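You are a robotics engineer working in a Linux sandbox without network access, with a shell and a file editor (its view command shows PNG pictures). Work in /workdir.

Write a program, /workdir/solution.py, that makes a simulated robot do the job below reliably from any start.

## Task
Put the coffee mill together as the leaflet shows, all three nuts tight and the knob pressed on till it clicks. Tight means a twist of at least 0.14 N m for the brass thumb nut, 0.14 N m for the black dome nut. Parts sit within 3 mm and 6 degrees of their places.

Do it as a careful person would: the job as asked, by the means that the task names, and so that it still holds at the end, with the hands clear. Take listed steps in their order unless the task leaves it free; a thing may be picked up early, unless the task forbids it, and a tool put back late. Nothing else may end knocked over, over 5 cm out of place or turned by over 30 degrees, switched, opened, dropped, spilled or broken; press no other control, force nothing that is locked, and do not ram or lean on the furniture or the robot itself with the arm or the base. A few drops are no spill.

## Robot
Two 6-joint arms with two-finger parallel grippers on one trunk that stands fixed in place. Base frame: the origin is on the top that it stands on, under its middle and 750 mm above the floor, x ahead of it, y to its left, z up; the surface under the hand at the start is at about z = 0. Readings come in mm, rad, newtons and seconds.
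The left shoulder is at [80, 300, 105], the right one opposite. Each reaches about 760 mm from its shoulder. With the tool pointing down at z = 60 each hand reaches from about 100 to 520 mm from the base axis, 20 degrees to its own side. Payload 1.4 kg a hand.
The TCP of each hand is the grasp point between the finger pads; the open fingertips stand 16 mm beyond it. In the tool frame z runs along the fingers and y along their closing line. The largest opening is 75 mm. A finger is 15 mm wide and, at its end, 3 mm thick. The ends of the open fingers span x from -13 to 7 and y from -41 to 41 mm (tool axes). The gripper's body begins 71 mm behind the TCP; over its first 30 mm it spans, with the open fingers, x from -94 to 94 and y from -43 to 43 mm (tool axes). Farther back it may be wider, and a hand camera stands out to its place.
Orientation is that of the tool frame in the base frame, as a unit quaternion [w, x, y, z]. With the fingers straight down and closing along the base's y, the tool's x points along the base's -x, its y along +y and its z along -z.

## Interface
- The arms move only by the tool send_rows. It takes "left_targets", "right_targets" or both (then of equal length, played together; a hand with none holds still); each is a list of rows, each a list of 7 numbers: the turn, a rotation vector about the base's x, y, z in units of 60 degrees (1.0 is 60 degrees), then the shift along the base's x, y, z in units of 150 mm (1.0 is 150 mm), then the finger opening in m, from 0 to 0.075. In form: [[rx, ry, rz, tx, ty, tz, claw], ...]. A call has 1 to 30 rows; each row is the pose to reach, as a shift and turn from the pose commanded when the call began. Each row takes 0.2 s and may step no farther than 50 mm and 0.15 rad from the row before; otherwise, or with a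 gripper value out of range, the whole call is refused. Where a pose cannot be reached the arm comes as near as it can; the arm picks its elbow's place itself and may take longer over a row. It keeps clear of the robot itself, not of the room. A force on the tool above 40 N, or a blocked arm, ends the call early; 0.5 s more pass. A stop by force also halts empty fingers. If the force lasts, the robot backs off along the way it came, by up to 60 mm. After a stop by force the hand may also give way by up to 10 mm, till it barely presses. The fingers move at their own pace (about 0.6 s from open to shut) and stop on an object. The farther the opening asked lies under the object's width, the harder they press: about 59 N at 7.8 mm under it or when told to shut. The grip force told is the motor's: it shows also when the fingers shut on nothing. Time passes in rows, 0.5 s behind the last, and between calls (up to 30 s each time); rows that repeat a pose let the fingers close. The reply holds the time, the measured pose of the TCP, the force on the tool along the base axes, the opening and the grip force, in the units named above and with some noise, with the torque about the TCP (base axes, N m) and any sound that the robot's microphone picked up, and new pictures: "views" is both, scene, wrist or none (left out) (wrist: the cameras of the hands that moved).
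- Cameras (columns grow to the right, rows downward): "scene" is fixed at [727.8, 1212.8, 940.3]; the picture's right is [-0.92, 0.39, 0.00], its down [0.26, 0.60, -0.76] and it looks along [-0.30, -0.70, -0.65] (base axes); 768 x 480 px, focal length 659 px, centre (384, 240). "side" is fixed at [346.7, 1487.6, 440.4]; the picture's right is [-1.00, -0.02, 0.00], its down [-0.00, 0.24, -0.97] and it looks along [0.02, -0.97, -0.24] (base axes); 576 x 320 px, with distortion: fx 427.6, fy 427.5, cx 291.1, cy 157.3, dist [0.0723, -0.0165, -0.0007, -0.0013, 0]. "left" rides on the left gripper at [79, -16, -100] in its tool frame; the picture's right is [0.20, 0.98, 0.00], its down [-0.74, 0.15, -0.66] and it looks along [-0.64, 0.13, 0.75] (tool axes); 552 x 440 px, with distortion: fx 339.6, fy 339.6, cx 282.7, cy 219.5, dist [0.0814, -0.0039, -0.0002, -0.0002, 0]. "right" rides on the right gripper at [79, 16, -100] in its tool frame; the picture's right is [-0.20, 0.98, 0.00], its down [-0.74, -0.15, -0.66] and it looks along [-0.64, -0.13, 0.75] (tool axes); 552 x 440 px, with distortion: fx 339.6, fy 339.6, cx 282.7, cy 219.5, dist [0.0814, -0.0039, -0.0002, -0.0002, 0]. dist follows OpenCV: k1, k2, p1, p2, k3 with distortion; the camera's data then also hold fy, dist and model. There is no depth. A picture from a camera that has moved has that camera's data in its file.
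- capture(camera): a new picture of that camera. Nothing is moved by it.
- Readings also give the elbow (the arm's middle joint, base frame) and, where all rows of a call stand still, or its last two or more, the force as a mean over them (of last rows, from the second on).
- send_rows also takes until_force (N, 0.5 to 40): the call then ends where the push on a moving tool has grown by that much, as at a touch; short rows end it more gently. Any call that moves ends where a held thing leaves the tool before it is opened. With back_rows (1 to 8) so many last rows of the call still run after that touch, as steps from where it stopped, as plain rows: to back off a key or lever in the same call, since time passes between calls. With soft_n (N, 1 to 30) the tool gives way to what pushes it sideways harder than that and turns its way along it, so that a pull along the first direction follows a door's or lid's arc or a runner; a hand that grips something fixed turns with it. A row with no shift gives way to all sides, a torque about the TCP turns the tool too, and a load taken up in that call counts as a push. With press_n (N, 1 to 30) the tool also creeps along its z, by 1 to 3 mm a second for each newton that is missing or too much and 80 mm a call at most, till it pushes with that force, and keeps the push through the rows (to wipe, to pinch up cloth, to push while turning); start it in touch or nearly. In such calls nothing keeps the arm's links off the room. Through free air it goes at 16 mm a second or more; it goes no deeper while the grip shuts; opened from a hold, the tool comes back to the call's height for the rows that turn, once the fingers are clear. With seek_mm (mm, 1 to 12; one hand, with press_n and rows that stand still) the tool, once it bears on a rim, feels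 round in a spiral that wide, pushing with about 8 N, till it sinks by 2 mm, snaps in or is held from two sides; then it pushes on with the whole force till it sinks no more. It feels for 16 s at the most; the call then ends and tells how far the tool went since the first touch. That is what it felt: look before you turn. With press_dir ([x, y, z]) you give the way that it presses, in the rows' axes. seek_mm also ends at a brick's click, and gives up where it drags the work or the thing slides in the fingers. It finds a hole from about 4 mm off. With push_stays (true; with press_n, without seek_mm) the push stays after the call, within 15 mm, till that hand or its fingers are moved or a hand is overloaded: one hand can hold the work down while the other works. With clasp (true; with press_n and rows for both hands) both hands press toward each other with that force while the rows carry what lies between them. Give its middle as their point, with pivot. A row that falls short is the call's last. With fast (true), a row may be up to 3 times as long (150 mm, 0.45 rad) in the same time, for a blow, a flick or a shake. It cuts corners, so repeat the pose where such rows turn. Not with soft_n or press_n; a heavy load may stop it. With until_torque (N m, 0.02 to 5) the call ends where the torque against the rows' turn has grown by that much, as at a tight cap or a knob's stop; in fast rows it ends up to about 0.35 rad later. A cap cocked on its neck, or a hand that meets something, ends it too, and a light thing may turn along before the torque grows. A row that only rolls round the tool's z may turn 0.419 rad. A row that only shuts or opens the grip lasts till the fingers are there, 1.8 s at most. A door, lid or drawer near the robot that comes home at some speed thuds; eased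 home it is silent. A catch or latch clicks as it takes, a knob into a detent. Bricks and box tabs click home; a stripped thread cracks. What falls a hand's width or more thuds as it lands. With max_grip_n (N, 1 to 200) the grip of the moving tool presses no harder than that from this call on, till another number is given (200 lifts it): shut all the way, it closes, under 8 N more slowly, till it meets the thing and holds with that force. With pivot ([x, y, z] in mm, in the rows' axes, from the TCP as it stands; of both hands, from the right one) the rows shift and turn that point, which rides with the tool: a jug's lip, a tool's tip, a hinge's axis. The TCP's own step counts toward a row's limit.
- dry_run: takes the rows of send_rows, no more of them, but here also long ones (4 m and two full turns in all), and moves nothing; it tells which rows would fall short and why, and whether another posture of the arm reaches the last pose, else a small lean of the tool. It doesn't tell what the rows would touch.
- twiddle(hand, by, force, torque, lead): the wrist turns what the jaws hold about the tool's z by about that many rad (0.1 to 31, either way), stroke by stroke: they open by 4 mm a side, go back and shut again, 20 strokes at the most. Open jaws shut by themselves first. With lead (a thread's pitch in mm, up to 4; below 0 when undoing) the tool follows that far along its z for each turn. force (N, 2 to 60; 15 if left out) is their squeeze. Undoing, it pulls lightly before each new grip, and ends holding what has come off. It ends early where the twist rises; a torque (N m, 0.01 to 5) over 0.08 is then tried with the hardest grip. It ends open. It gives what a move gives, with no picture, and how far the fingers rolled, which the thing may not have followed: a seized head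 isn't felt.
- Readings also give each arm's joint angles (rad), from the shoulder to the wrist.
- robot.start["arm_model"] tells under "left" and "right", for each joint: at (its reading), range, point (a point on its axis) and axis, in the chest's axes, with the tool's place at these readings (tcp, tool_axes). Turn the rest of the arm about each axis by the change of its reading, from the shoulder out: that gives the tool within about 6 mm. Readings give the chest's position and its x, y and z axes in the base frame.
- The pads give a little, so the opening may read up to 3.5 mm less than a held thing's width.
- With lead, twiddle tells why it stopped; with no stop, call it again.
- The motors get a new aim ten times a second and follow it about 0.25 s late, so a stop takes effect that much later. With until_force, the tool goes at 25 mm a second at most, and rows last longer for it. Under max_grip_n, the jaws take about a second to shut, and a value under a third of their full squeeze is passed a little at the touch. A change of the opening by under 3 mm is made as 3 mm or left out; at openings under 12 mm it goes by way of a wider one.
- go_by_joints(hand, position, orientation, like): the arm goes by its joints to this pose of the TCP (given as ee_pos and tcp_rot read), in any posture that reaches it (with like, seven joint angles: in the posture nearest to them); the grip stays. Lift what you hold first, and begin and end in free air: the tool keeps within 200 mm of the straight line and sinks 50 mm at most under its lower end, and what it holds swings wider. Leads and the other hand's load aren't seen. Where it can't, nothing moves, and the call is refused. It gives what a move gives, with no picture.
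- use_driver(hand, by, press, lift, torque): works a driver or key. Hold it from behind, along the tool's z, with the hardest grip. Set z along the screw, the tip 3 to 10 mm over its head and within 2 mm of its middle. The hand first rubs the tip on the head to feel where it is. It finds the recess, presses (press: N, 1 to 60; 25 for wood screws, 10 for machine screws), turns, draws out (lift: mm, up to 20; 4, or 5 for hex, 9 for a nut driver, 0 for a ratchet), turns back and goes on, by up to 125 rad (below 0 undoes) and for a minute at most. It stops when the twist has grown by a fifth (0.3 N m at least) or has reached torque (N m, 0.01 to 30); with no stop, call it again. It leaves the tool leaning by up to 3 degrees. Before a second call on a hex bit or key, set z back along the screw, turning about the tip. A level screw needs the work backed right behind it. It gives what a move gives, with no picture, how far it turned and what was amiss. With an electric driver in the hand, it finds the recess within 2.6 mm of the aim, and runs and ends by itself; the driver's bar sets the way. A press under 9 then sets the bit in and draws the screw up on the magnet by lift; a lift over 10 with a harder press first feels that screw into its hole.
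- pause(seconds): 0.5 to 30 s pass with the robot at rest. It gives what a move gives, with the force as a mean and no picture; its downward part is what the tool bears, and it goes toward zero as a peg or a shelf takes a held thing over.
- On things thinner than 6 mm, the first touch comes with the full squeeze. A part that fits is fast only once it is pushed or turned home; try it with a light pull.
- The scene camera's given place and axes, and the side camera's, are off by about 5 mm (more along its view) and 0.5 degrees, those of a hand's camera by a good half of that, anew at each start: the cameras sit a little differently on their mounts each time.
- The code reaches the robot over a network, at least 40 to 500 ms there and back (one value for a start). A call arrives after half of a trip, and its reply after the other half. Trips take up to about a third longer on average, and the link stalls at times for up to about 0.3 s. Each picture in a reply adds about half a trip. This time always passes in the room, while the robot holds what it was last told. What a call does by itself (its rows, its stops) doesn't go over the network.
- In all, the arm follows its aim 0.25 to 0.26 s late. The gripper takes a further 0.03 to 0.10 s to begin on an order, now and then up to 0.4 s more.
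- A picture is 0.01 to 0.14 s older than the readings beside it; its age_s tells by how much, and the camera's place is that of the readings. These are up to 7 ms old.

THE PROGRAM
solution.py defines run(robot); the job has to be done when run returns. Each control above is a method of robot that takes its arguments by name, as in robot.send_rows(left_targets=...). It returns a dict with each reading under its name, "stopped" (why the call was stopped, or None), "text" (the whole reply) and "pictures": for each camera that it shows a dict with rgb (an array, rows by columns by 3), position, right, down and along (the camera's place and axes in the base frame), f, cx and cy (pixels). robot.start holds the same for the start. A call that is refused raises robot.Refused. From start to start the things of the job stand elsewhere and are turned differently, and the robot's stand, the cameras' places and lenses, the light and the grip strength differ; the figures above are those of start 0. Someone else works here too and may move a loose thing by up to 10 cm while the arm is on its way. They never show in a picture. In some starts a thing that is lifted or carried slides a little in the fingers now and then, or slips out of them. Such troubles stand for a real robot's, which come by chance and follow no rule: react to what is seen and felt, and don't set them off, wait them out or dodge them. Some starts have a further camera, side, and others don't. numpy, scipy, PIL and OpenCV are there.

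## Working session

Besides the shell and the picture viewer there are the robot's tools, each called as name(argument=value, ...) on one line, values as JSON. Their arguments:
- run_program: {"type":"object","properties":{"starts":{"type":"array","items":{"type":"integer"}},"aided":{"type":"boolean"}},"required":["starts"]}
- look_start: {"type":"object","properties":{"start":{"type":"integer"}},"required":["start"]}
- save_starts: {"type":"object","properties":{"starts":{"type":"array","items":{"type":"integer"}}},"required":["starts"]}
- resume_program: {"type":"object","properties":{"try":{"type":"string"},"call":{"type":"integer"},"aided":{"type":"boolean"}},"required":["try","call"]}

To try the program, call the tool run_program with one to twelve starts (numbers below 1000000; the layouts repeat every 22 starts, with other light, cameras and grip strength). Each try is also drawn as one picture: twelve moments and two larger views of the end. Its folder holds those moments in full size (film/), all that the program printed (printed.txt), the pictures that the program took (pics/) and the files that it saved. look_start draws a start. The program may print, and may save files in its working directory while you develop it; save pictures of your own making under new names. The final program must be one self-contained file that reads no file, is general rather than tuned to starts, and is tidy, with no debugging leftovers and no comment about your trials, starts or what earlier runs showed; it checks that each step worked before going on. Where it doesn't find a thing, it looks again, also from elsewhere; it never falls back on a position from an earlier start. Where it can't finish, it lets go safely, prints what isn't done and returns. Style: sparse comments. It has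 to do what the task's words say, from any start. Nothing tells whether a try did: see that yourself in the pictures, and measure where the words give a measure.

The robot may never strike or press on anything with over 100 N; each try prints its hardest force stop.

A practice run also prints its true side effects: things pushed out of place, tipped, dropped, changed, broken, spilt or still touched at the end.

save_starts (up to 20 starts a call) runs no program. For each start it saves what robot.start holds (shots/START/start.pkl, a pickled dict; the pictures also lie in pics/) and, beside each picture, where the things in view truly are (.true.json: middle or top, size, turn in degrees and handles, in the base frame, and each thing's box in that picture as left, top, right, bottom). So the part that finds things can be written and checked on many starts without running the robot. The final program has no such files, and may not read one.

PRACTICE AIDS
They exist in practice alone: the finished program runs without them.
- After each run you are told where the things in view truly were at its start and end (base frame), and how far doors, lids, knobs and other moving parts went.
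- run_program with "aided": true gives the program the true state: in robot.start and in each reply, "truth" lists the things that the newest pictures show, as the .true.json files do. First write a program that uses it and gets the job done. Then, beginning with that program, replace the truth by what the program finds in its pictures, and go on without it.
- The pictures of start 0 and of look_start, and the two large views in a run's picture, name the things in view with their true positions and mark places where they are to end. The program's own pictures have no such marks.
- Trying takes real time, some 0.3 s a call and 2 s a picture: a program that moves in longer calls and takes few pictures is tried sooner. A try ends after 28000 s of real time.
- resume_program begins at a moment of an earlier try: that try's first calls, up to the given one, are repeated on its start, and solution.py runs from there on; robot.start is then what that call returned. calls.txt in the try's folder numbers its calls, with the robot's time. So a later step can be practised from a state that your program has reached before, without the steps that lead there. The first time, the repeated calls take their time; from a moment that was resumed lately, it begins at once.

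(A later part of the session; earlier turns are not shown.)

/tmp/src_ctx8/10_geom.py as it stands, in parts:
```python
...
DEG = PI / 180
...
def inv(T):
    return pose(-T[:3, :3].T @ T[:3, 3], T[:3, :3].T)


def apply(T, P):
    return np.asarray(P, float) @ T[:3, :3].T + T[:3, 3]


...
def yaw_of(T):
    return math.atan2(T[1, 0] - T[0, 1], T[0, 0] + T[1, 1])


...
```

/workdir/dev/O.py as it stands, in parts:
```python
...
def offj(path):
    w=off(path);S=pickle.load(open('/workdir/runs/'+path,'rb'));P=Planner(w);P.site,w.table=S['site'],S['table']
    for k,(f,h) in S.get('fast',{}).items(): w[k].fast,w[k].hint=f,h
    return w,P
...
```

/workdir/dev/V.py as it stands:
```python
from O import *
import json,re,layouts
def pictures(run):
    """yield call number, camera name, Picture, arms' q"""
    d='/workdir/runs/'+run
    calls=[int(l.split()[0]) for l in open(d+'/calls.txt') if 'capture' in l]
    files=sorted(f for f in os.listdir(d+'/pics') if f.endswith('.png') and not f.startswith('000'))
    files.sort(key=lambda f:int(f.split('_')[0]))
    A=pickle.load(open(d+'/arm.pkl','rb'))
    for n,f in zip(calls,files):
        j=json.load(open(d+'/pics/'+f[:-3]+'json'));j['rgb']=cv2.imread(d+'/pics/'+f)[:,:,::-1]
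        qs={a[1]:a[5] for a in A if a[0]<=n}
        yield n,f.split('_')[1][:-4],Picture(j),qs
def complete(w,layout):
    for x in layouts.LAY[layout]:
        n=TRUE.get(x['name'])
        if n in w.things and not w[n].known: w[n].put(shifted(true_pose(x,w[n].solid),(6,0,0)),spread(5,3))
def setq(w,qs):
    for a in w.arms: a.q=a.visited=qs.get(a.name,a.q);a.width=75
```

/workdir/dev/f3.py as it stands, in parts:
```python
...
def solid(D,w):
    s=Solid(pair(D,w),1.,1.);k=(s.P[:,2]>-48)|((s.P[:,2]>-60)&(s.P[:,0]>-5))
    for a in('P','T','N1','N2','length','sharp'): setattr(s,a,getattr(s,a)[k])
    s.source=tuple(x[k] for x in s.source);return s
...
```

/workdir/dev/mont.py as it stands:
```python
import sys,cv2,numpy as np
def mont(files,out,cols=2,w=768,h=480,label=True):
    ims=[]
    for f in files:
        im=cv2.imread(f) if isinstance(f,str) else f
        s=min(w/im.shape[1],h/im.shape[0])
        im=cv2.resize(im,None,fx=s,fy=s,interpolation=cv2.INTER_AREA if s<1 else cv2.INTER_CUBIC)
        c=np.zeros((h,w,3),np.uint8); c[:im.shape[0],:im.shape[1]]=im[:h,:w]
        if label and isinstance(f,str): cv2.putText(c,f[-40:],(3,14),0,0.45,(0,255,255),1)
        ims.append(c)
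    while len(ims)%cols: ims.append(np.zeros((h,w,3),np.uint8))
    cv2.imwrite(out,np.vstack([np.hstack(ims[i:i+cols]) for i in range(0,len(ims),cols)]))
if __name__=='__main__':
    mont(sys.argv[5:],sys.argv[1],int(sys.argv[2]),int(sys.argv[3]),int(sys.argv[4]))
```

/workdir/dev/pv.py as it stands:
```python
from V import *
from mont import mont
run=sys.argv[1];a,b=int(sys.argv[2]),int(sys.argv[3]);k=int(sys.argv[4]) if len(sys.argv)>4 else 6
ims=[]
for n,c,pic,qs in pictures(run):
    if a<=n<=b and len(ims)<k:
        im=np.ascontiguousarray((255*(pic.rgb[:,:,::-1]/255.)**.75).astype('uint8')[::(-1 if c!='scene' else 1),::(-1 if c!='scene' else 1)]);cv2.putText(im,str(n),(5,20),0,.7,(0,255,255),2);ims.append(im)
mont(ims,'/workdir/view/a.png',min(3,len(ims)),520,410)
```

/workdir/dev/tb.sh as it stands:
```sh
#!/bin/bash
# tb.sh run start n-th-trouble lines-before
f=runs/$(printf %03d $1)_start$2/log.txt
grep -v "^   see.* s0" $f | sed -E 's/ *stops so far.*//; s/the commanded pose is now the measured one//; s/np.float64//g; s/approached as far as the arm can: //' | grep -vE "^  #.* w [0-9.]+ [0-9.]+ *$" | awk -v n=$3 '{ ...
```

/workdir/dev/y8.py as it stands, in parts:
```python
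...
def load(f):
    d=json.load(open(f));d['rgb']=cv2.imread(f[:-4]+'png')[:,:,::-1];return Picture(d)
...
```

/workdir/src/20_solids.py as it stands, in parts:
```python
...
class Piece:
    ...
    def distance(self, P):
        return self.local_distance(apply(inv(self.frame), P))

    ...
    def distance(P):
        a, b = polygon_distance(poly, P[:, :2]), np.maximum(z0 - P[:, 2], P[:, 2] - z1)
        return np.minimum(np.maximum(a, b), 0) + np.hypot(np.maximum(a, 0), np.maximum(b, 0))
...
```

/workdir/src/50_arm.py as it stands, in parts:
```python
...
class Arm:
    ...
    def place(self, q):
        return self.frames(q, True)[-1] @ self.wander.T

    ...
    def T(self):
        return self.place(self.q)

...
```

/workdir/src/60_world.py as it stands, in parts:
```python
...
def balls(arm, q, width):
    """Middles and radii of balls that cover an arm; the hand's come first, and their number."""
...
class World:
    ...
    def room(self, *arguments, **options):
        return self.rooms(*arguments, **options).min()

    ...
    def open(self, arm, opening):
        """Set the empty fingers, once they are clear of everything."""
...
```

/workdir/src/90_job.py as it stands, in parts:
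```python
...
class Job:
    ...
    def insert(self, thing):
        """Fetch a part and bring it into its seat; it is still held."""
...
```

View /workdir/view/a.png

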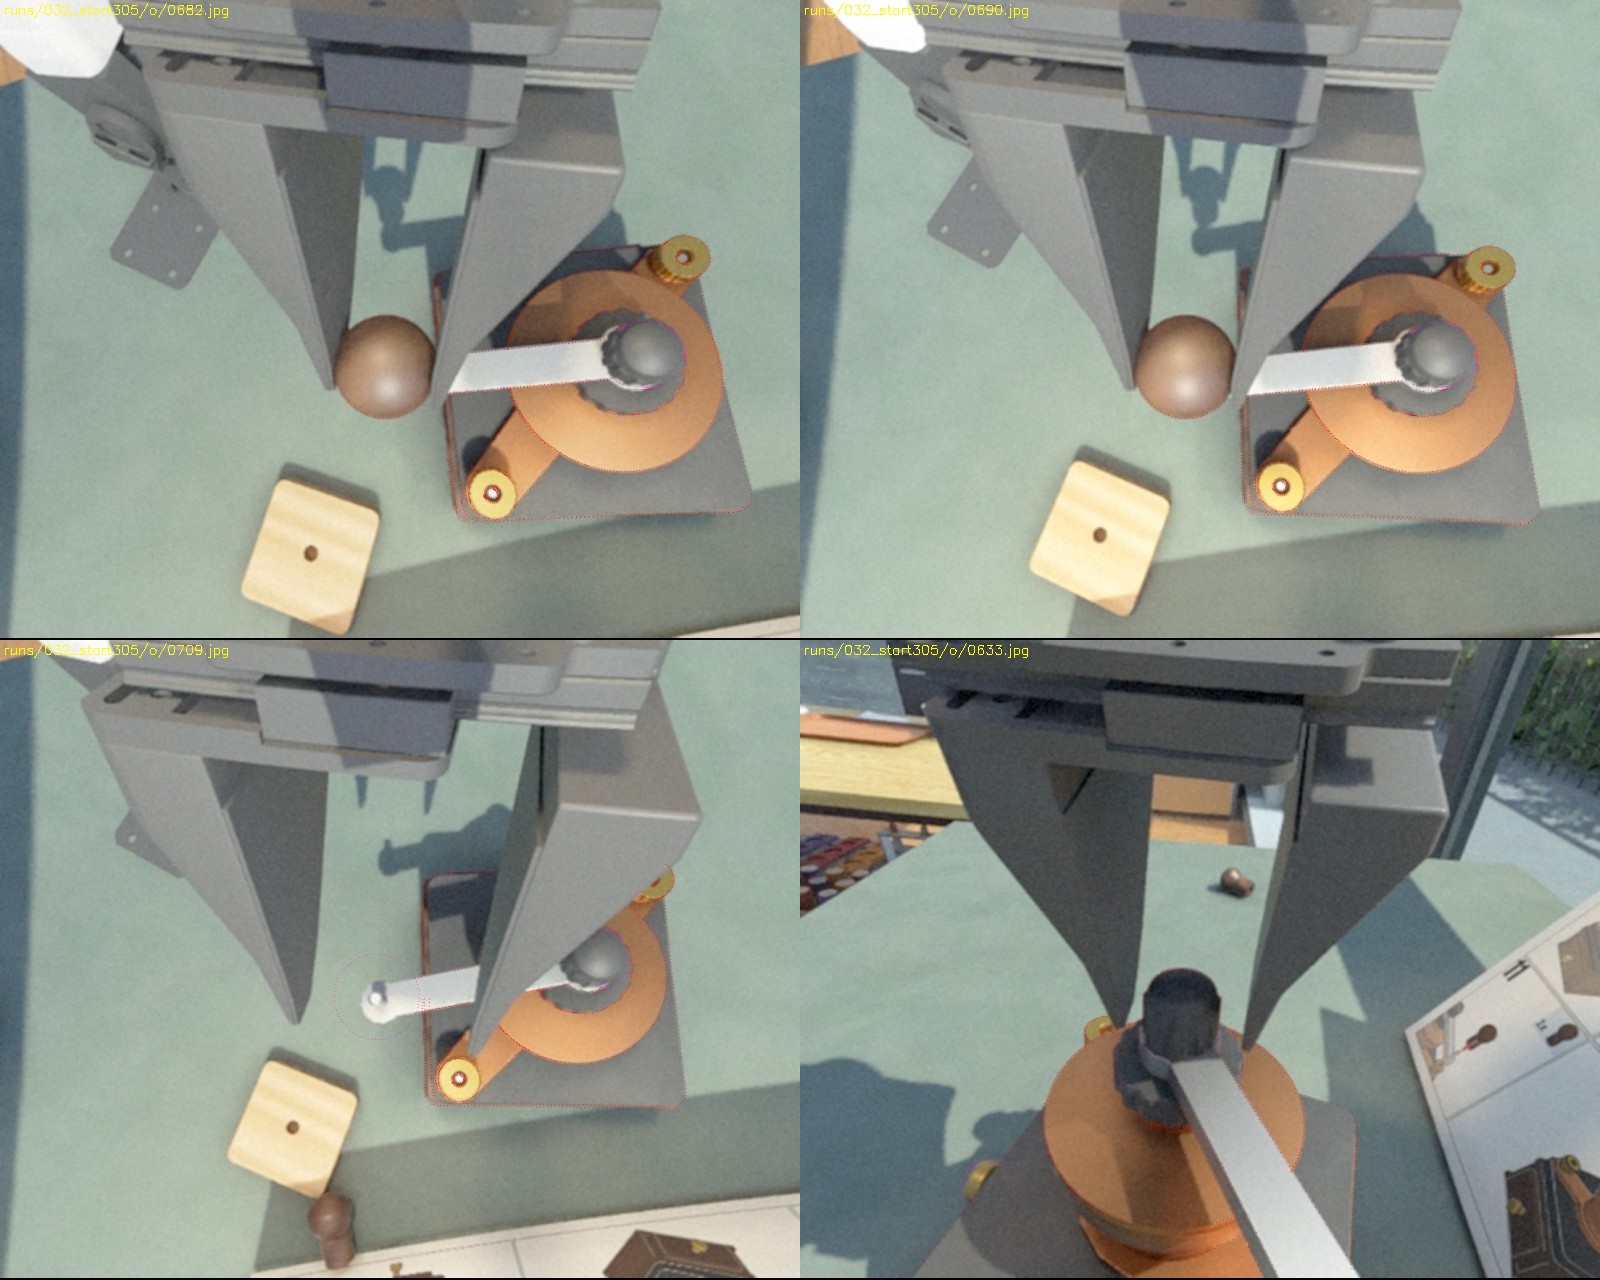

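```bash
cd /workdir; f=runs/032_start289/log.txt; sed -n '668,790p' $f | grep -v "see#.* \(body\|drawer\|hopper\|spindle\|lid\|wheel\|nut\|ring\|block\)" | cut -c1-150 | head -64; cat > dev/p4.py <<'E'
from O import *
w,P=offj('032_start289/ck_crank.pkl')
A=pickle.load(open('/workdir/runs/032_start289/arm.pkl','rb'))
print('easel',w['easel'].T[:3,3],yaw_of(w['easel'].T)/DEG)
for n,name,q0,a0,aims,q,ok,held,F,k in A:
    if n in (700,810,832):
        arm=getattr(w,name);print(n,name,q0,q,len(aims))
        for v in aims[::2]:
            Pp,r,h=balls(arm,v,0);d={t.name:(t.solid.distance(apply(inv(t.T),Pp))-r).min() for t in w.things.values() if t.known};m=min(d,key=d.get)
            print('   ',v,arm.place(v)[:3,3].round(),m,round(d[m]),'room %.0f'%w.room(arm,[v],0,alone=True))
E
cd dev; python p4.py | head -50
```

```text
   see#693 dome s0.75 p1.00 inn [ 0.9 -0.7  1.2 -1.2 -2.   2.1] 
   see#696 crank s0.52 p0.70 inn [ 1.4 -0.9 -0.7  2.9 -0.5  0.5] 
   see#696 dome s0.76 p1.00 inn [ 0.4 -0.3 -0.4  0.3 -0.4 -0.5] 
   see#698 crank FAILED 0.41 p0.66 [ 0.5 -0.8 -0.6  3.7 -0.6  0.9]
   see#698 dome s0.80 p1.00 inn [-0.5  0.  -0.  -0.6  1.2 -0.8] 
  #700 send t1410 n28 r [354.3, 49.5, 252.7] F [-1.7, -3.6, -1.6] T [-0.05, -0.05, -0.03] w 0.0 0.0 stopped in row 20 (right hand): the force on the t
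  lose ('LOST', 'crank', array([357., 336., 155.]))
  #706 send t1422 n10 l [325.3, 333.6, 182.0] F [-1.2, 1.4, 1.7] T [0.02, -0.05, -0.1] w 20.1 13.7 stopped in row 3 (left hand): the torque grew by th
  stroke 59>-75 at 53 f15 False tq 0.06 h6.7 w20.1
  stroke 59>-75 at -73 f200 True tq 0.07 h6.3 w19.6
  stroke 59>-75 at -73 f200 True tq 0.16 h5.9 w19.6
  stroke 59>-75 at -73 f200 True tq 0.10 h5.6 w19.4
  stroke 59>-75 at -73 f200 True tq 0.13 h5.2 w20.1
  stroke 59>-75 at -73 f200 True tq 0.14 h4.8 w19.4
  stroke 59>-75 at -73 f200 True tq 0.17 h4.5 w19.4
  stroke 59>-75 at -73 f200 True tq 0.13 h4.1 w20.3
  stroke 59>-75 at -73 f200 True tq 0.15 h3.7 w19.4
  stroke 59>-75 at -73 f200 True tq 0.13 h3.3 w20.5
  stroke 59>-75 at -73 f200 True tq 0.18 h3.0 w19.4
  stroke 59>-75 at -73 f200 True tq 0.15 h2.6 w20.5
  stroke 59>-75 at -73 f200 True tq 0.08 h2.2 w19.4
  stroke 59>-75 at -73 f200 True tq 0.14 h1.9 w19.8
  stroke 59>-75 at -73 f200 True tq 0.09 h1.5 w20.5
  stroke 59>-75 at -73 f200 True tq 0.13 h1.1 w19.8
  stroke 59>-75 at -73 f200 True tq 0.18 h0.7 w19.8
  stroke 59>-75 at -73 f200 True tq 0.13 h0.4 w20.3
  stroke 59>-75 at -73 f200 True tq 0.11 h0.0 w20.5
  stroke 59>-75 at -73 f200 True tq 0.09 h-0.4 w19.6
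  stroke 59>-75 at -73 f200 True tq 0.15 h-0.7 w19.9
  stroke 59>-75 at -73 f200 True tq 0.08 h-1.1 w20.3
  stroke 59>-75 at -73 f200 True tq 0.18 h-1.5 w20.1
  stroke 59>-75 at -73 f200 True tq 0.11 h-1.9 w20.3
  stroke 59>-75 at -73 f200 True tq 0.13 h-2.2 w19.4
  stroke 59>-75 at -73 f200 True tq 0.08 h-2.6 w19.4
  stroke 59>-75 at -73 f200 True tq 0.16 h-3.0 w20.1
  stroke 59>-75 at -73 f200 True tq 0.08 h-3.3 w19.4
  stroke 59>-75 at -73 f200 True tq 0.12 h-3.7 w20.1
  stroke 59>-75 at -73 f200 True tq 0.07 h-4.1 w20.5
  stroke 59>-75 at -73 f200 True tq 0.12 h-4.4 w20.5
  tighten (False, 'dome', 'left', np.float64(-0.9902680687415704))
   see#772 dome FAILED 0.34 p0.92 [-3.4  5.3  6.1 -3.1 -0.5 -0.4]
   see#772 dome FAILED 0.62 p0.92 [  9.5 -10.    2.8  -2.8   1.7   1.9]
  lose ('LOST', 'dome', array([316., 324., 164.]))
   truth dome [324.0, 336.0, 167.0] 170.0 2 [157.0, 178.0] est-true [ -8.  -11.7  -3.1] yaw 105.2 tilt 0.3
  seated (False, 'dome', array([316.02, 324.32,  62.51]), 'tilt 0.3', None)
!! TROUBLE Stuck('the dome is not in its place') call 772 work advance advance
  #774 send t1765 n24 r [333.4, -441.0, 466.4] F [-1.0, -0.6, -1.0] T [0.0, -0.04, -0.02] w 0.0 0.1  right hand out of reach, approached as far as the
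  in_seat ('crank', array([-2.41, -1.49,  2.01]), 92.49178673016797)
   see#786 crank s0.66 p0.96 inn [ 2.4  0.9  3.4 -2.3  0.5  1. ] 
   see#786 easel FAILED 0.39 p0.19 [27.  20.4  0.6  0.  -0.  10.5]
  recognise ('dome', np.float64(0.37), 786)
  recognise ('dome', np.float64(0.06), 788)
  inspect ('NOTHING', 'dome', array([316., 324., 164.]), (array([ -8., -12.,  -3.]), 170.0, 2), 788)
  follow_up (0, ['dome'], 791, 'real 6586')
   see#797 easel FAILED 0.33 p0.14 [-10.5   0.9  -1.1  -0.6  -0.1   0.9]
  recognise ('dome', None, 797)
  inspect ('NOTHING', 'dome', array([474., 590.,  11.]), (array([ 150.,  254., -156.]), 170.0, 2), 797)
  follow_up (1, ['dome'], 797, 'real 6600')
  follow_up (2, ['dome'], 800, 'real 6608')
  recognise ('dome', None, 803)
  inspect ('NOTHING', 'dome', array([468., 842.,  11.]), (array([ 144.,  506., -156.]), 170.0, 2), 803)
  recognise ('dome', np.float64(0.1), 806)
  inspect ('NOTHING', 'dome', array([577., 730.,  11.]), (array([ 253.,  394., -156.]), 170.0, 2), 806)
  follow_up (3, ['dome'], 806, 'real 6627')
easel [843.24 486.03  -0.  ] -27.639241667199702
```

```bash
cd /workdir; cat src/70_search.py; grep -h "note ('easel" runs/03[12]_start*/log.txt | cut -c1-150; cd dev; python pv.py 032_start289 1 9 1
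```

```text
# ---------------------------------------------------------------- finding things

GLARE = (-0.09, 0.03, 0.35)
TINTS = {  # how much greener, warmer and brighter than the table round it a thing looks
    "body": [(-0.08, 0.05, -0.15), (-0.07, 0.2, -0.55)],
    "drawer": [(-0.03, 0.48, 0.05), (-0.05, 0.35, -0.5)], "hopper": [(-0.11, 0.8, -0.7), (-0.09, 0.5, -0.4)],
    "lid": [(-0.08, 0.7, -0.3), (-0.06, 0.45, 0.2), GLARE], "block": [(-0.03, 0.36, 0.22)],
    "spindle": [(-0.04, 0.05, -0.3), GLARE], "crank": [(-0.08, 0, 0), GLARE], "ring": [(-0.05, 0, -0.2), GLARE],
    "wheel": [(-0.08, 0.02, -0.25)], "knob": [(-0.11, 0.34, -0.52)], "dome": [(-0.07, 0, -0.5)],
    "nut": [(0.09, 0.55, -0.15), (0, 0.3, 0.3), GLARE]}
GREEN = 2.0
DRAWINGS = [(-162, 217), (-40, 42), (115, 48)]
BLANKS = [(-175, 258), (-100, 258), (-110, 170), (-105, 45), (25, 45), (-90, 75), (60, 45), (185, 25), (180, 80)]


class View:
    """A picture of a hand's camera or the scene camera, with where the robot was when it was taken."""

    def __init__(self, world, pic, arm=None):
        self.world, self.pic, self.arm, then = world, pic, arm, arm and arm.camera()
        self.source = (lambda: then) if arm else world.scene.value
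        self.rigid = world.hands(self.camera, arm)
        self.robot = np.zeros(pic.size[::-1], np.uint8)
        columns = [(*a.base[:2, 3], z, 42) for a in world.arms for z in (0, 50, 100)]
        columns += [(0, 0, z, MAST) for z in (0, 40)] + [(*p, 25) for p in np.linspace(*MAST_LINE, 20)]
        for plate in (rounded(38, 103, 5) + a.base[:2, 3] - (5, 0) for a in world.arms):
            self.cover(self.robot, apply(inv(self.camera), np.c_[plate, np.zeros(len(plate))]))
        for *p, radius in np.vstack([columns] + [outer_balls(a, a.q, a.width) for a in world.arms if a is not arm]):
            C = apply(inv(self.camera), p)
            if C[2] > 1.5 * radius:
                cv2.circle(self.robot, pic.project(C).astype(int).tolist(), int(radius * pic.focal[0] / C[2]), 1, -1)

    @property
    def camera(self):
        return self.source().T

    def screens(self, thing):
        return self.rigid + [(t.solid, inv(self.camera) @ t.T, 1.0) for t in self.world.things.values()
                             if t.known and not t.on(thing)]

    def cover(self, mask, P):
        if np.any(P[:, 2] > 25):
            cv2.fillConvexPoly(mask, cv2.convexHull(self.pic.project(P[P[:, 2] > 25]).astype(np.int32)), 1)

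    def bare(self, thing):
        """Which pixels show neither the robot nor anything known."""
        taken = self.robot.copy()
        for solid, T, _ in self.screens(thing):
            self.cover(taken, apply(T, solid.shell))
        return 1 - cv2.dilate(taken, np.ones((3, 3)))

    def spots(self, thing, bare, centre, reach, count):
        """Places within reach of a centre where the table has a patch of a thing's size and tint."""
        solid = thing.solid
        size = min(solid.hi[:2] - solid.lo[:2]) / 2
        fine = math.ceil(size / 15)
        n = math.ceil((reach + 2.5 * size) / (size / 4))
        ticks = (np.arange(-n * fine, n * fine) + 0.5) * size / 4 / fine
        level = np.full((len(ticks),) * 2, min(solid.middle[2] * 1.2, 1.3 * size))
        P = np.dstack([*np.meshgrid(centre[0] + ticks, centre[1] + ticks), level])
        C = apply(inv(self.camera), P)
        uv = self.pic.project(C)
        valid = self.pic.within(uv) & (C[..., 2] > 50) & (self.pic.sample(bare, uv) > 0)
        if valid.sum() < 10:
            return []
        patch = self.pic.sample(self.pic.tints, uv)
        green = np.percentile(patch[valid, 0], 75)
        patch[~valid] = np.median(patch[valid & (np.abs(patch[..., 0] - green) <= 1)], 0)
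        patch, P = (cv2.resize(a, (2 * n, 2 * n), interpolation=cv2.INTER_AREA) for a in (patch, P))
        table = cv2.medianBlur(np.clip(patch * 8 + (128, 128, 0), 0, 255).astype(np.uint8), 21) / 8 - (16, 16, 0)
        change = cv2.GaussianBlur(patch - table, (0, 0), 2)
        scores = []
        for tint in TINTS[thing.kind] / TINT_SPREAD:
            along = change @ unit(tint)
            aside = np.linalg.norm(change - along[..., None] * unit(tint), axis=2)
            scores.append(np.tanh(along / norm(tint)) - 0.5 * aside / norm(tint))
        score = np.max(scores, 0) - 0.2 * np.maximum(0.6 * green - table[..., 0], 0)
        score[np.linalg.norm(P[..., :2] - centre[:2], axis=2) > reach] = -1
        return [P[int(v) + n, int(u) + n, :2] for value, (u, v) in peaks(score, count, 4) if value > 0.1]

    def boards(self, easel, centre, reach, count):
        """The best fits of the leaflet: not green, with its dark drawings and with the table before it."""
        pic, back, ticks, starts = self.pic, inv(self.camera), np.arange(-reach, reach + 1, 10), []
        bare = self.bare(easel)
        grid = np.array([(centre[0] + x, centre[1] + y, 0) for x in ticks for y in ticks if math.hypot(x, y) < reach])
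        probes = np.vstack([apply(BOARD, np.c_[DRAWINGS + BLANKS, np.zeros(12)]), [(x, -120, 0) for x in (-150, 0, 150)]])
        tints = np.where(bare[..., None] > 0, cv2.blur(pic.tints, (7, 7)), np.nan).astype(np.float32)
        P, along, maps = easel.solid.P[::4], easel.solid.T[::4], pic.edge_maps(3)
        for R in map(rz, np.arange(90) * 4 * DEG):
            at = grid[unit(grid - self.world.left.base[:3, 3] * (1, 1, 0)) @ R[:, 1] > 0.5]
            if not len(at):
                continue
            uv = pic.project(apply(back, at[:, None] + probes @ R.T))
            green, _, light = np.where(pic.within(uv), np.moveaxis(pic.sample(tints, uv), 2, 0), np.nan)
            green = np.nan_to_num(np.tanh(green - GREEN))
            darker = np.nan_to_num(np.tanh(light[:, 3:12].reshape(-1, 3, 3) - light[:, :3, None] - 0.5)).mean((1, 2))
            look = darker + np.minimum(green[:, 12:].mean(1), 0.3) - np.maximum(green[:, 3:12].mean(1), -0.3)
            at, look = at[look > 0.4], look[look > 0.4]
            uv, ahead = (pic.project(apply(back, at[:, None] + Q @ R.T)) for Q in (P, P + along))
            bins = np.round(np.arctan2(*(ahead - uv)[..., ::-1].transpose(2, 0, 1)) * 12 / PI + 6).astype(int) % 12
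            u, v = np.clip(uv.round().astype(int), 0, np.subtract(pic.size, 1)).transpose(2, 0, 1)
            score = np.mean(np.where(pic.within(uv) & (bare[v, u] > 0), maps[bins, v, u] / 127, 0.15), 1) + 0.3 * look
            starts += [(score[k], look[k], back @ pose(at[k], R)) for k in np.argsort(-score)[:2]]
        fits = []
        for _, look, T in sorted(starts, key=lambda s: -s[0])[:count]:
            fits.append(self.refine(easel, T, self.screens(easel), 4))
            fits[-1].worth += 0.5 * (look - 1.2)
        return sorted(fits, key=lambda f: -f.worth)

    def refine(self, thing, T, screens, width):
        A, solid = adjoint(inv(T)), thing.solid
        cov = A @ self.world.belief.spread(self.source()) @ A.T + solid.sliding(self.camera @ T, 30, 10)
        cov += spread(0.5, 0.5)
        fit = Fit(self.pic, solid, T, T, cov, screens, (width, 2.5, 1.5, 1.0))
        odd = surprise(cov, twist(T, fit.T), *fit.blunted()) if fit.shown else 0
        fit.place = self.camera @ fit.T
        fit.worth = fit.score / solid.crisp ** 0.5 - 0.07 * math.log1p(odd / 6) - 0.2 * max(0.8 - fit.part, 0)
        return fit

    def flaw(self, thing, T, bare):
        """How badly the colours inside and round an outline suit a thing that lies on the table."""
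        pic, solid = self.pic, thing.solid
        uv = pic.project(apply(T, solid.hull))
        pad = 7 + 0.05 * np.ptp(uv, axis=0).max()
        uv = np.stack(np.meshgrid(*np.linspace(uv.min(0) - pad, uv.max(0) + pad, 30).T), -1).reshape(-1, 2)
        uv = uv[pic.within(uv) & (pic.sample(bare, uv) > 0)]
        far = norm(apply(T, solid.middle))
        P, eye, pixel = apply(inv(T), pic.rays(uv) * (far + 2 * solid.radius)), inv(T)[:3, 3], far / pic.focal[0]
        inside, around = solid.hides(P, eye), solid.hides(P, eye, pad * pixel) & ~solid.hides(P, eye, 2.5 * pixel)
        if inside.sum() < 5 or around.sum() < 5:
            return 1.0
        inside, around = pic.sample(pic.tints, uv[inside]), pic.sample(pic.tints, uv[around])
        table = np.median(around, 0)
        miss = np.linalg.norm(np.median(inside, 0) - table - TINTS[thing.kind] / TINT_SPREAD, axis=1).min()
        mixed = np.mean((np.abs(around[:, 0] - table[0]) > 1.4) | (around[:, 1] > table[1] + 2))
        return 0.1 * max(miss - 1.3, 0) + 0.4 * mixed + 0.15 * max(GREEN - table[0], 0)

    def examine(self, thing, spot, bare, attitudes, slide=0.6):
        """The best fit of a thing that lies in one of the attitudes near a spot of the table, or None."""
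        pic, solid, camera, starts = self.pic, thing.solid, self.camera, []
        back = inv(camera)
        middle = apply(back, (*spot, solid.middle[2]))
        pixels = solid.radius * pic.focal[0] / norm(middle)
        screens = [s for s in self.screens(thing) if overlaps(solid, pose(middle - solid.middle), *s[:2])]
        for R in attitudes:
            T = back @ solid.resting(*spot, R)
            line = Outline(pic, solid, T, screens, 120 if slide > 0.2 else 300)
            score = line.slide(T, int(4 + slide * pixels), min(5, 1 + int(slide * pixels / 18)))
            for value, shift in peaks(score, 2) if line.shown > 0.4 * line.whole else ():
                ray = camera[:3, :3] @ pic.rays(pic.project(apply(T, solid.middle)) + shift)
                drop = apply(camera @ T, solid.middle)[2] - camera[2, 3]
                starts.append((value, back @ solid.resting(*(camera[:3, 3] + ray * drop / ray[2])[:2], R)))
        starts = sorted(starts, key=lambda s: -s[0])[:min(6, 1 + len(attitudes))]
        fits = [self.refine(thing, T, screens, 2 + pixels / 25) for _, T in starts]
        fits = [fit for fit in fits if fit.part > 0.4]
        for fit in fits:
            lay = thing.hint is not None and thing.hint[2] < solid.radius
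            tipped = lay and abs(tilt_of(fit.place) - tilt_of(thing.T)) > 25 * DEG
            fit.worth -= self.flaw(thing, fit.T, bare) + 0.08 * tipped
            fit.spot = apply(fit.place, solid.middle)
        return best_of(fits)

    def sightings(self, thing, centre, reach, count):
        """The best fit at each of the likeliest spots, best first. Only what has been lost may have tipped over."""
        bare, solid = self.bare(thing), thing.solid
        stances = solid.stances[:1 if thing.hint is None else None]
        fits = (best_of(self.examine(thing, spot, bare, solid.attitudes(stance)) for stance in stances)
                for spot in self.spots(thing, bare, centre, reach, count))
        return sorted(filter(None, fits), key=lambda f: -f.worth)

    def closely(self, thing, spot, reach):
        """Sightings near a spot, each tried again in all its turns."""
        bare, solid = self.bare(thing), thing.solid
        fits = self.sightings(thing, spot, reach, 3) + [self.examine(thing, spot[:2], bare, solid.attitudes(solid.stances[0]))]
        found = []
        for fit in sorted(filter(None, fits), key=lambda f: -f.worth):
            if fit.worth > 0 and all(norm(fit.spot - other.spot) > 0.6 * solid.radius for other in found):
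                attitudes = solid.attitudes(solid.level(fit.place))
                found.append(best_of([fit, self.examine(thing, fit.spot[:2], bare, attitudes, 0.15)]))
        return found


def best_of(fits):
    return max(filter(None, fits), key=lambda f: f.worth, default=None)

  note ('easel', 'worth 0.72', array([634.,  96., 131.]), 'yaw -131 tilt 0', None)
  note ('easel', 'worth 1.01', array([463., -25., 131.]), 'yaw -136 tilt 0', None)
  note ('easel', 'worth 1.01', array([546., -11., 131.]), 'yaw -134 tilt 0', None)
  note ('easel', 'worth 0.87', array([515., 165., 131.]), 'yaw -89 tilt 0', None)
  note ('easel', 'worth 1.13', array([525., -31., 131.]), 'yaw -131 tilt 0', None)
  note ('easel', 'worth 1.07', array([570., -18., 131.]), 'yaw -131 tilt 0', None)
  note ('easel', 'worth 1.11', array([545., 273., 131.]), 'yaw -80 tilt 0', None)
  note ('easel', 'worth 1.11', array([537., 356., 131.]), 'yaw -97 tilt 0', None)
  note ('easel', 'worth 1.13', array([550., 380., 131.]), 'yaw -91 tilt 0', None)
  note ('easel', 'worth 1.13', array([506.,  69., 131.]), 'yaw -140 tilt 0', None)
  note ('easel', 'worth 1.16', array([512.,  10., 131.]), 'yaw -133 tilt 0', None)
  note ('easel', 'worth 1.06', array([604.,  21., 131.]), 'yaw -130 tilt 0', None)
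  note ('easel', 'worth 1.13', array([585., 360., 131.]), 'yaw -89 tilt 0', None)
  note ('easel', 'worth 1.04', array([598., 106., 131.]), 'yaw -128 tilt 0', None)
  note ('easel', 'worth 0.29', array([853., 490., 131.]), 'yaw -28 tilt 0', None)
  note ('easel', 'worth 1.11', array([560., 276., 131.]), 'yaw -95 tilt 0', None)
  note ('easel', 'worth 0.67', array([535., 163., 131.]), 'yaw -89 tilt 0', None)
  note ('easel', 'worth 1.01', array([526., 266., 131.]), 'yaw -93 tilt 0', None)
  note ('easel', 'worth 1.16', array([562., -21., 131.]), 'yaw -131 tilt 0', None)
  note ('easel', 'worth 1.14', array([551., -43., 131.]), 'yaw -132 tilt 0', None)
  note ('easel', 'worth 1.14', array([565., 343., 131.]), 'yaw -92 tilt 0', None)
  note ('easel', 'worth 1.13', array([521., 380., 131.]), 'yaw -91 tilt 0', None)
  note ('easel', 'worth 1.15', array([520.,  49., 131.]), 'yaw -140 tilt 0', None)
  note ('easel', 'worth 1.13', array([512., -14., 131.]), 'yaw -133 tilt 0', None)
```

View /workdir/view/a.png

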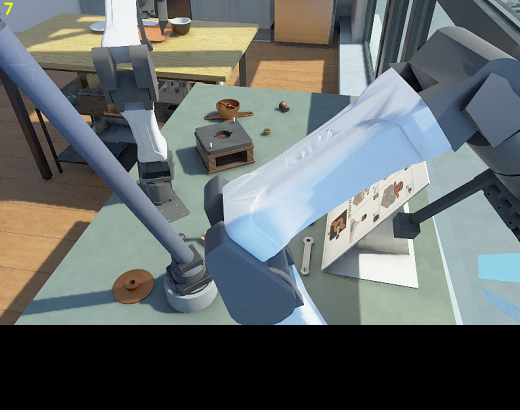

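```bash
cd /workdir; f=runs/032_start295/log.txt; grep -v "see#" $f | grep -E "CK|TROUBLE|nudging|to_spot|to_seat|swing|in_seat|note|lose|tighten" | sed -n '/CK hopper/,$p' | cut -c1-170 | head -90
```

```text
== CK hopper call 225 t 511.8 real 1018
  to_seat none nut 1
  to_spot none nut 1
!! TROUBLE Stuck('the nut 1 is out of reach') call 225 work advance advance fit_nut insert fetch rearrange
  to_seat none nut 1
  to_spot none nut 1
!! TROUBLE Stuck('the nut 1 is out of reach') call 227 work advance advance fit_nut insert fetch rearrange
  to_seat none nut 1
  to_spot none nut 1
!! TROUBLE Stuck('the nut 1 is out of reach') call 227 work advance advance fit_nut insert fetch rearrange
  to_seat none nut 1
  to_spot none nut 1
  nudging ('nut 1', '733/6/0', 'left', 75.0, 'lean', 69.0, array([800.92, 396.97,  42.7 ]), array([-45.75, -79.24,   0.  ]))
!! TROUBLE Stuck('the nut 1 is out of reach') call 228 work advance advance fit_nut insert fetch rearrange
  to_seat none nut 1
  to_spot none nut 1
!! TROUBLE Stuck('the nut 1 is out of reach') call 228 work advance advance fit_nut insert fetch rearrange
  to_seat none nut 1
  to_spot none nut 1
  nudging ('nut 1', '733/6/0', 'left', 75.0, 'lean', 69.0, array([800.92, 396.97,  42.7 ]), array([-45.75, -79.24,   0.  ]))
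  to_seat none nut 1
  to_spot none nut 1
  nudging ('nut 1', '725/4/0', 'left', 0.0, 'lean', 59.99999999999999, array([790.39, 336.79,   9.6 ]), array([-95.81,  95.81,   0.  ]))
  lose ('LOST', 'nut 1', array([737., 411.,   8.]))
  note ('nut 1', 'worth 0.53', array([702., 423.,  10.]), 'yaw 78 tilt 53', (array([12., -4., -0.]), 4.0, 54))
  to_seat none nut 1
  to_spot none nut 1
  nudging ('nut 1', '651/10/77', 'left', 0.0, 'lean', 45.0, array([728.64, 421.08,  12.23]), array([-144.84,    0.  ,    0.  ]))
  lose ('LOST', 'nut 1', array([626., 413.,  10.]))
  note ('nut 1', 'worth 0.46', array([578., 408.,  10.]), 'yaw 88 tilt 53', (array([  5., -11.,  -0.]), 50.0, 90))
  to_seat none nut 1
  to_spot none nut 1
  nudging ('nut 1', '527/11/87', 'left', 0.0, 'lean', 18.00000000000001, array([606.71, 416.63,  14.78]), array([-139.8 ,  -37.46,    0.  ]))
  lose ('LOST', 'nut 1', array([577., 410.,  10.]))
  note ('nut 1', 'worth 0.50', array([584., 417.,  11.]), 'yaw 139 tilt 90', (array([11., -2.,  1.]), 50.0, 90))
  to_seat nut 1 left w22 lean42 q[ 0.41  0.8   1.27  0.67 -0.74 -0.93]
  tighten (True, 'nut 1', 'left', np.float64(-0.9135454576426009))
== CK nut 1 call 438 t 1097.4 real 2365
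  to_seat none nut 2
  to_spot none nut 2
  to_spot dome left w21 lean36 q[ 0.04  0.98  0.85  1.01 -0.54 -0.92] to 436/-15/29 tilt0
  lose ('LOST', 'dome', array([615., 250.,  10.]))
  note ('dome', 'worth 0.79', array([109.,   7.,  10.]), 'yaw 0 tilt 0', (array([ 6., -0., -0.]), -29.0, 0))
  to_seat nut 2 left w22 lean30 q[-0.08  0.88  1.02  0.77  0.02  0.08]
!! TROUBLE Stuck('the left hand is held up') call 528 work advance advance fit_nut tighten stroke grip
  tighten (True, 'nut 2', 'left', np.float64(-0.9902680687415704))
== CK nut 2 call 551 t 1379.7 real 2993
  to_seat lid left w30 lean24 q[-1.38  0.39  1.78  0.61  0.    0.06]
== CK lid call 586 t 1426.4 real 3064
  to_seat wheel left w39 lean24 q[-0.22  0.14  2.15  0.5  -0.03 -0.02]
== CK wheel call 620 t 1468.2 real 3130
  to_seat none crank
  to_spot crank right w6 lean0 q[ 1.45  0.65  1.36  1.13  0.   -1.33] to 371/-75/-75 tilt0
  to_seat crank right w23 lean24 q[ 1.18 -0.19  2.42  0.5   0.25  0.59]
== CK crank call 724 t 1592.2 real 3389
  to_seat dome right w21 lean36 q[1.29 0.   2.27 0.47 0.54 0.95]
  lose ('LOST', 'crank', array([263., -17., 154.]))
  tighten (True, 'dome', 'left', np.float64(-0.848048096156426))
== CK dome call 825 t 1861.6 real 4620
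!! TROUBLE Stuck('not found: crank') call 1126 work advance advance find_lost
  in_seat ('crank', array([0., 0., 0.]), 128.74996888740927)
  lose ('LOST', 'crank', array([292., -27., 158.]))
  in_seat ('crank', array([0., 0., 0.]), 3.3266141397714044)
  swing_crank -2.6161421963426394
  to_seat knob left w29 lean30 q[ 0.28  0.69  1.47  0.45 -0.71 -0.76]
!! TROUBLE Stuck('the knob cannot be brought to its place') call 1214 work advance advance fit_knob insert lower pass_gate sink joints
  lose ('LOST', 'crank', array([259.,  35., 158.]))
  in_seat ('crank', array([0., 0., 0.]), 0.9415760966082553)
  swing_crank -0.32107881616307155
  to_seat knob left w29 lean30 q[ 0.26  0.63  1.59  0.3  -0.63 -0.62]
!! TROUBLE Stuck('the knob cannot be brought to its place') call 1306 work advance advance fit_knob insert lower pass_gate peck joints
  lose ('LOST', 'crank', array([260.,  38., 159.]))
  in_seat ('crank', array([0., 0., 0.]), 0.7664847244077047)
  swing_crank -0.1254173937047194
  to_seat knob left w29 lean30 q[ 0.27  0.67  1.52  0.38 -0.68 -0.69]
  lose ('LOST', 'crank', array([267.,  44., 160.]))
!! TROUBLE Stuck('the knob has missed its seat') call 1362 work advance advance fit_knob press
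  in_seat ('crank', array([0., 0., 0.]), 12.014025440591492)
  lose ('LOST', 'crank', array([261.,  39., 158.]))
  in_seat ('crank', array([0., 0., 0.]), 1.1530243326210272)
  swing_crank -0.5258890683457657
  to_seat knob left w29 lean30 q[ 0.28  0.72  1.43  0.5  -0.73 -0.8 ]
  lose ('LOST', 'crank', array([264.,  43., 161.]))
!! TROUBLE Stuck('the knob has missed its seat') call 1431 work advance advance fit_knob press
  in_seat ('crank', array([0., 0., 0.]), 17.992943667331573)
  lose ('LOST', 'crank', array([258.,  35., 158.]))
  in_seat ('crank', array([0., 0., 0.]), 1.6238121631938875)
  swing_crank -0.9705617510736324
  to_seat knob left w29 lean30 q[ 0.27  0.67  1.53  0.34 -0.65 -0.64]
  lose ('LOST', 'crank', array([266.,  45., 160.]))
```

```bash
cd /workdir; f=runs/032_start296/log.txt; grep -E "CK|TROUBLE" $f | cut -c1-150; dev/tb.sh 32 296 3 10 200; grep -E "dome" $f | head -12 | cut -c1-160; ls runs/032_start296/film
```

```text
!! TROUBLE Stuck('not found: dome') call 203 work survey find_lost
!! TROUBLE Stuck('not found: dome') call 357 work survey find_lost
== CK survey call 481 t 1938.3 real 2215
== CK body call 504 t 1983.1 real 2265
== CK drawer call 551 t 2078.6 real 2369
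== CK ring call 576 t 2123.9 real 2417
== CK spindle call 644 t 2186.0 real 2495
!! TROUBLE Stuck('the hopper slipped out of the fingers') call 694 work advance advance fit insert lower watch check travel follow play <genexpr> send
!! TROUBLE Stuck('not found: hopper') call 788 work advance advance find_lost
!! TROUBLE Stuck('not found: hopper') call 881 work advance advance find_lost
!! TROUBLE Stuck('not found: hopper') call 978 work advance advance find_lost
!! TROUBLE Stuck('not found: hopper') call 1077 work advance advance find_lost
!! TROUBLE Stuck('not found: hopper') call 1174 work advance advance find_lost
   truth hopper [482.0, 571.0, 62.0] -174.0 1 [38.0, 87.0] est-true [5.2 0.2 0.6] yaw 6.5 tilt 0.9
  take (True, 'hopper', 18.0, 'level 38.6/36.5', 'call', 666, 't', 2221.1, None)
   truth hopper [353.0, 421.0, 23.0] -135.0 0 [0.0, 46.0] est-true [ 4.5  0.1 -0.1] yaw 45.4 tilt 0.0
  put ('hopper', array([-1. ,  2.6,  0. ,  0. ,  0. ,  0.4]), None)
  to_seat hopper left w19 lean36 q[ 0.4  -0.17  2.35  0.35 -0.03 -0.11]
   see#687 hopper FAILED 0.52 p0.88 [ 0.3 -0.3 -0.1  0.   0.2 -0.6]
   truth hopper [348.0, 421.0, 62.0] -141.0 2 [36.0, 87.0] est-true [ 4.6 -0.6  0.1] yaw 39.1 tilt 1.8
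  take (True, 'hopper', 16.9, 'level 36.2/36.5', 'call', 687, 't', 2255.0, None)
  #693 send t2276 n16 l [378.0, 110.3, 226.1] F [1.7, -1.4, 2.4] T [-0.02, 0.01, 0.01] w 0.0 41.1 stopped in row 14 (left hand): the held thing left the tool; 
!! TROUBLE Stuck('the hopper slipped out of the fingers') call 694 work advance advance fit insert lower watch check travel follow play <genexpr> send send
  recognise ('dome', np.float64(0.15), 28)
  inspect ('NOTHING', 'dome', array([278.,  13.,  10.]), (array([355.,  61.,   0.]), 24.0, 0), 28)
  follow_up (0, ['dome'], 34, 'real 489')
  follow_up (1, ['dome'], 37, 'real 499')
  recognise ('dome', np.float64(0.04), 44)
  inspect ('NOTHING', 'dome', array([677., 153.,  10.]), (array([754., 201.,  -0.]), 24.0, 0), 44)
  follow_up (2, ['dome'], 44, 'real 528')
  recognise ('dome', np.float64(0.28), 46)
  recognise ('dome', np.float64(0.07), 48)
  inspect ('NOTHING', 'dome', array([325., 219.,  10.]), (array([402., 267.,   0.]), 24.0, 0), 48)
  follow_up (3, ['dome'], 48, 'real 574')
  follow_up (4, ['dome'], 48, 'real 576')
00_0s.png
01_169s.png
02_335s.png
03_858s.png
04_1353s.png
05_1819s.png
06_2335s.png
07_2701s.png
08_3029s.png
09_3375s.png
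10_3712s.png
11_4049s.png
```

```bash
cd /workdir; f=runs/032_start296/log.txt; grep -n "see#6[89]" $f | cut -c1-130; ls runs/032_start296/o | awk -F. '$1>=685 && $1<=710' | tr '\n' ' '; python - <<'E'
import cv2,numpy as np,sys,glob
sys.path.insert(0,'dev')
from mont import mont
fs=[f for f in sorted(glob.glob('runs/032_start296/o/*.jpg')) if 687<=int(f[-8:-4])<=704]
mont(fs[:6],'view/a.png',3,530,424)
E
```

```text
84:   see#69 body s0.70 p0.82 inn [ 1.7  1.2 -0.3  0.7 -0.4  0.2] 
85:   see#69 crank s0.61 p0.57 inn [-0.7 -0.7  0.1 -0.   0.  -0.7] 
617:   see#681 hopper s0.71 p0.76 inn [-0.1 -0.   0.  -0.   0.1  0. ] 
618:   see#683 hopper s0.72 p0.91 inn [-0.3 -0.1  0.2  0.   0.2 -0.1] 
619:   see#687 hopper FAILED 0.52 p0.88 [ 0.3 -0.3 -0.1  0.   0.2 -0.6]
620:   see#687 hopper s0.74 p0.83 inn [ 0.5 -0.3 -0.1  0.   0.1 -6.4] MOVED
623:   see#689 hopper s0.75 p0.85 inn [ 0.1  0.  -0.1  0.1  0.  -0.1] 
624:   see#690 hopper s0.74 p0.85 inn [ 0.1 -0.  -0.1  0.   0.  -0. ] 
625:   see#692 hopper s0.72 p0.82 inn [ 0.8 -0.4 -2.1 -0.4 -1.1 -0.7] MOVED
626:   see#692 body s0.66 p0.30 inn [-0.5 -0.2 -0.2 -0.1  0.1  0.2] 
627:   see#692 spindle s0.59 p0.78 inn [-0.2 -0.2 -0.1 -0.5  0.1 -0.5] 
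631:   see#698 body FAILED 0.54 p0.84 [ 0.5 -1.2 -0.8 -0.4 -0.  -0.2]
632:   see#698 body FAILED 0.54 p0.84 [ 0.5 -1.6 -0.8 -0.7 -0.  -0.2]
0687.jpg 0689.jpg 0690.jpg 0692.jpg 0698.jpg 0700.jpg 0702.jpg 0707.jpg 
```

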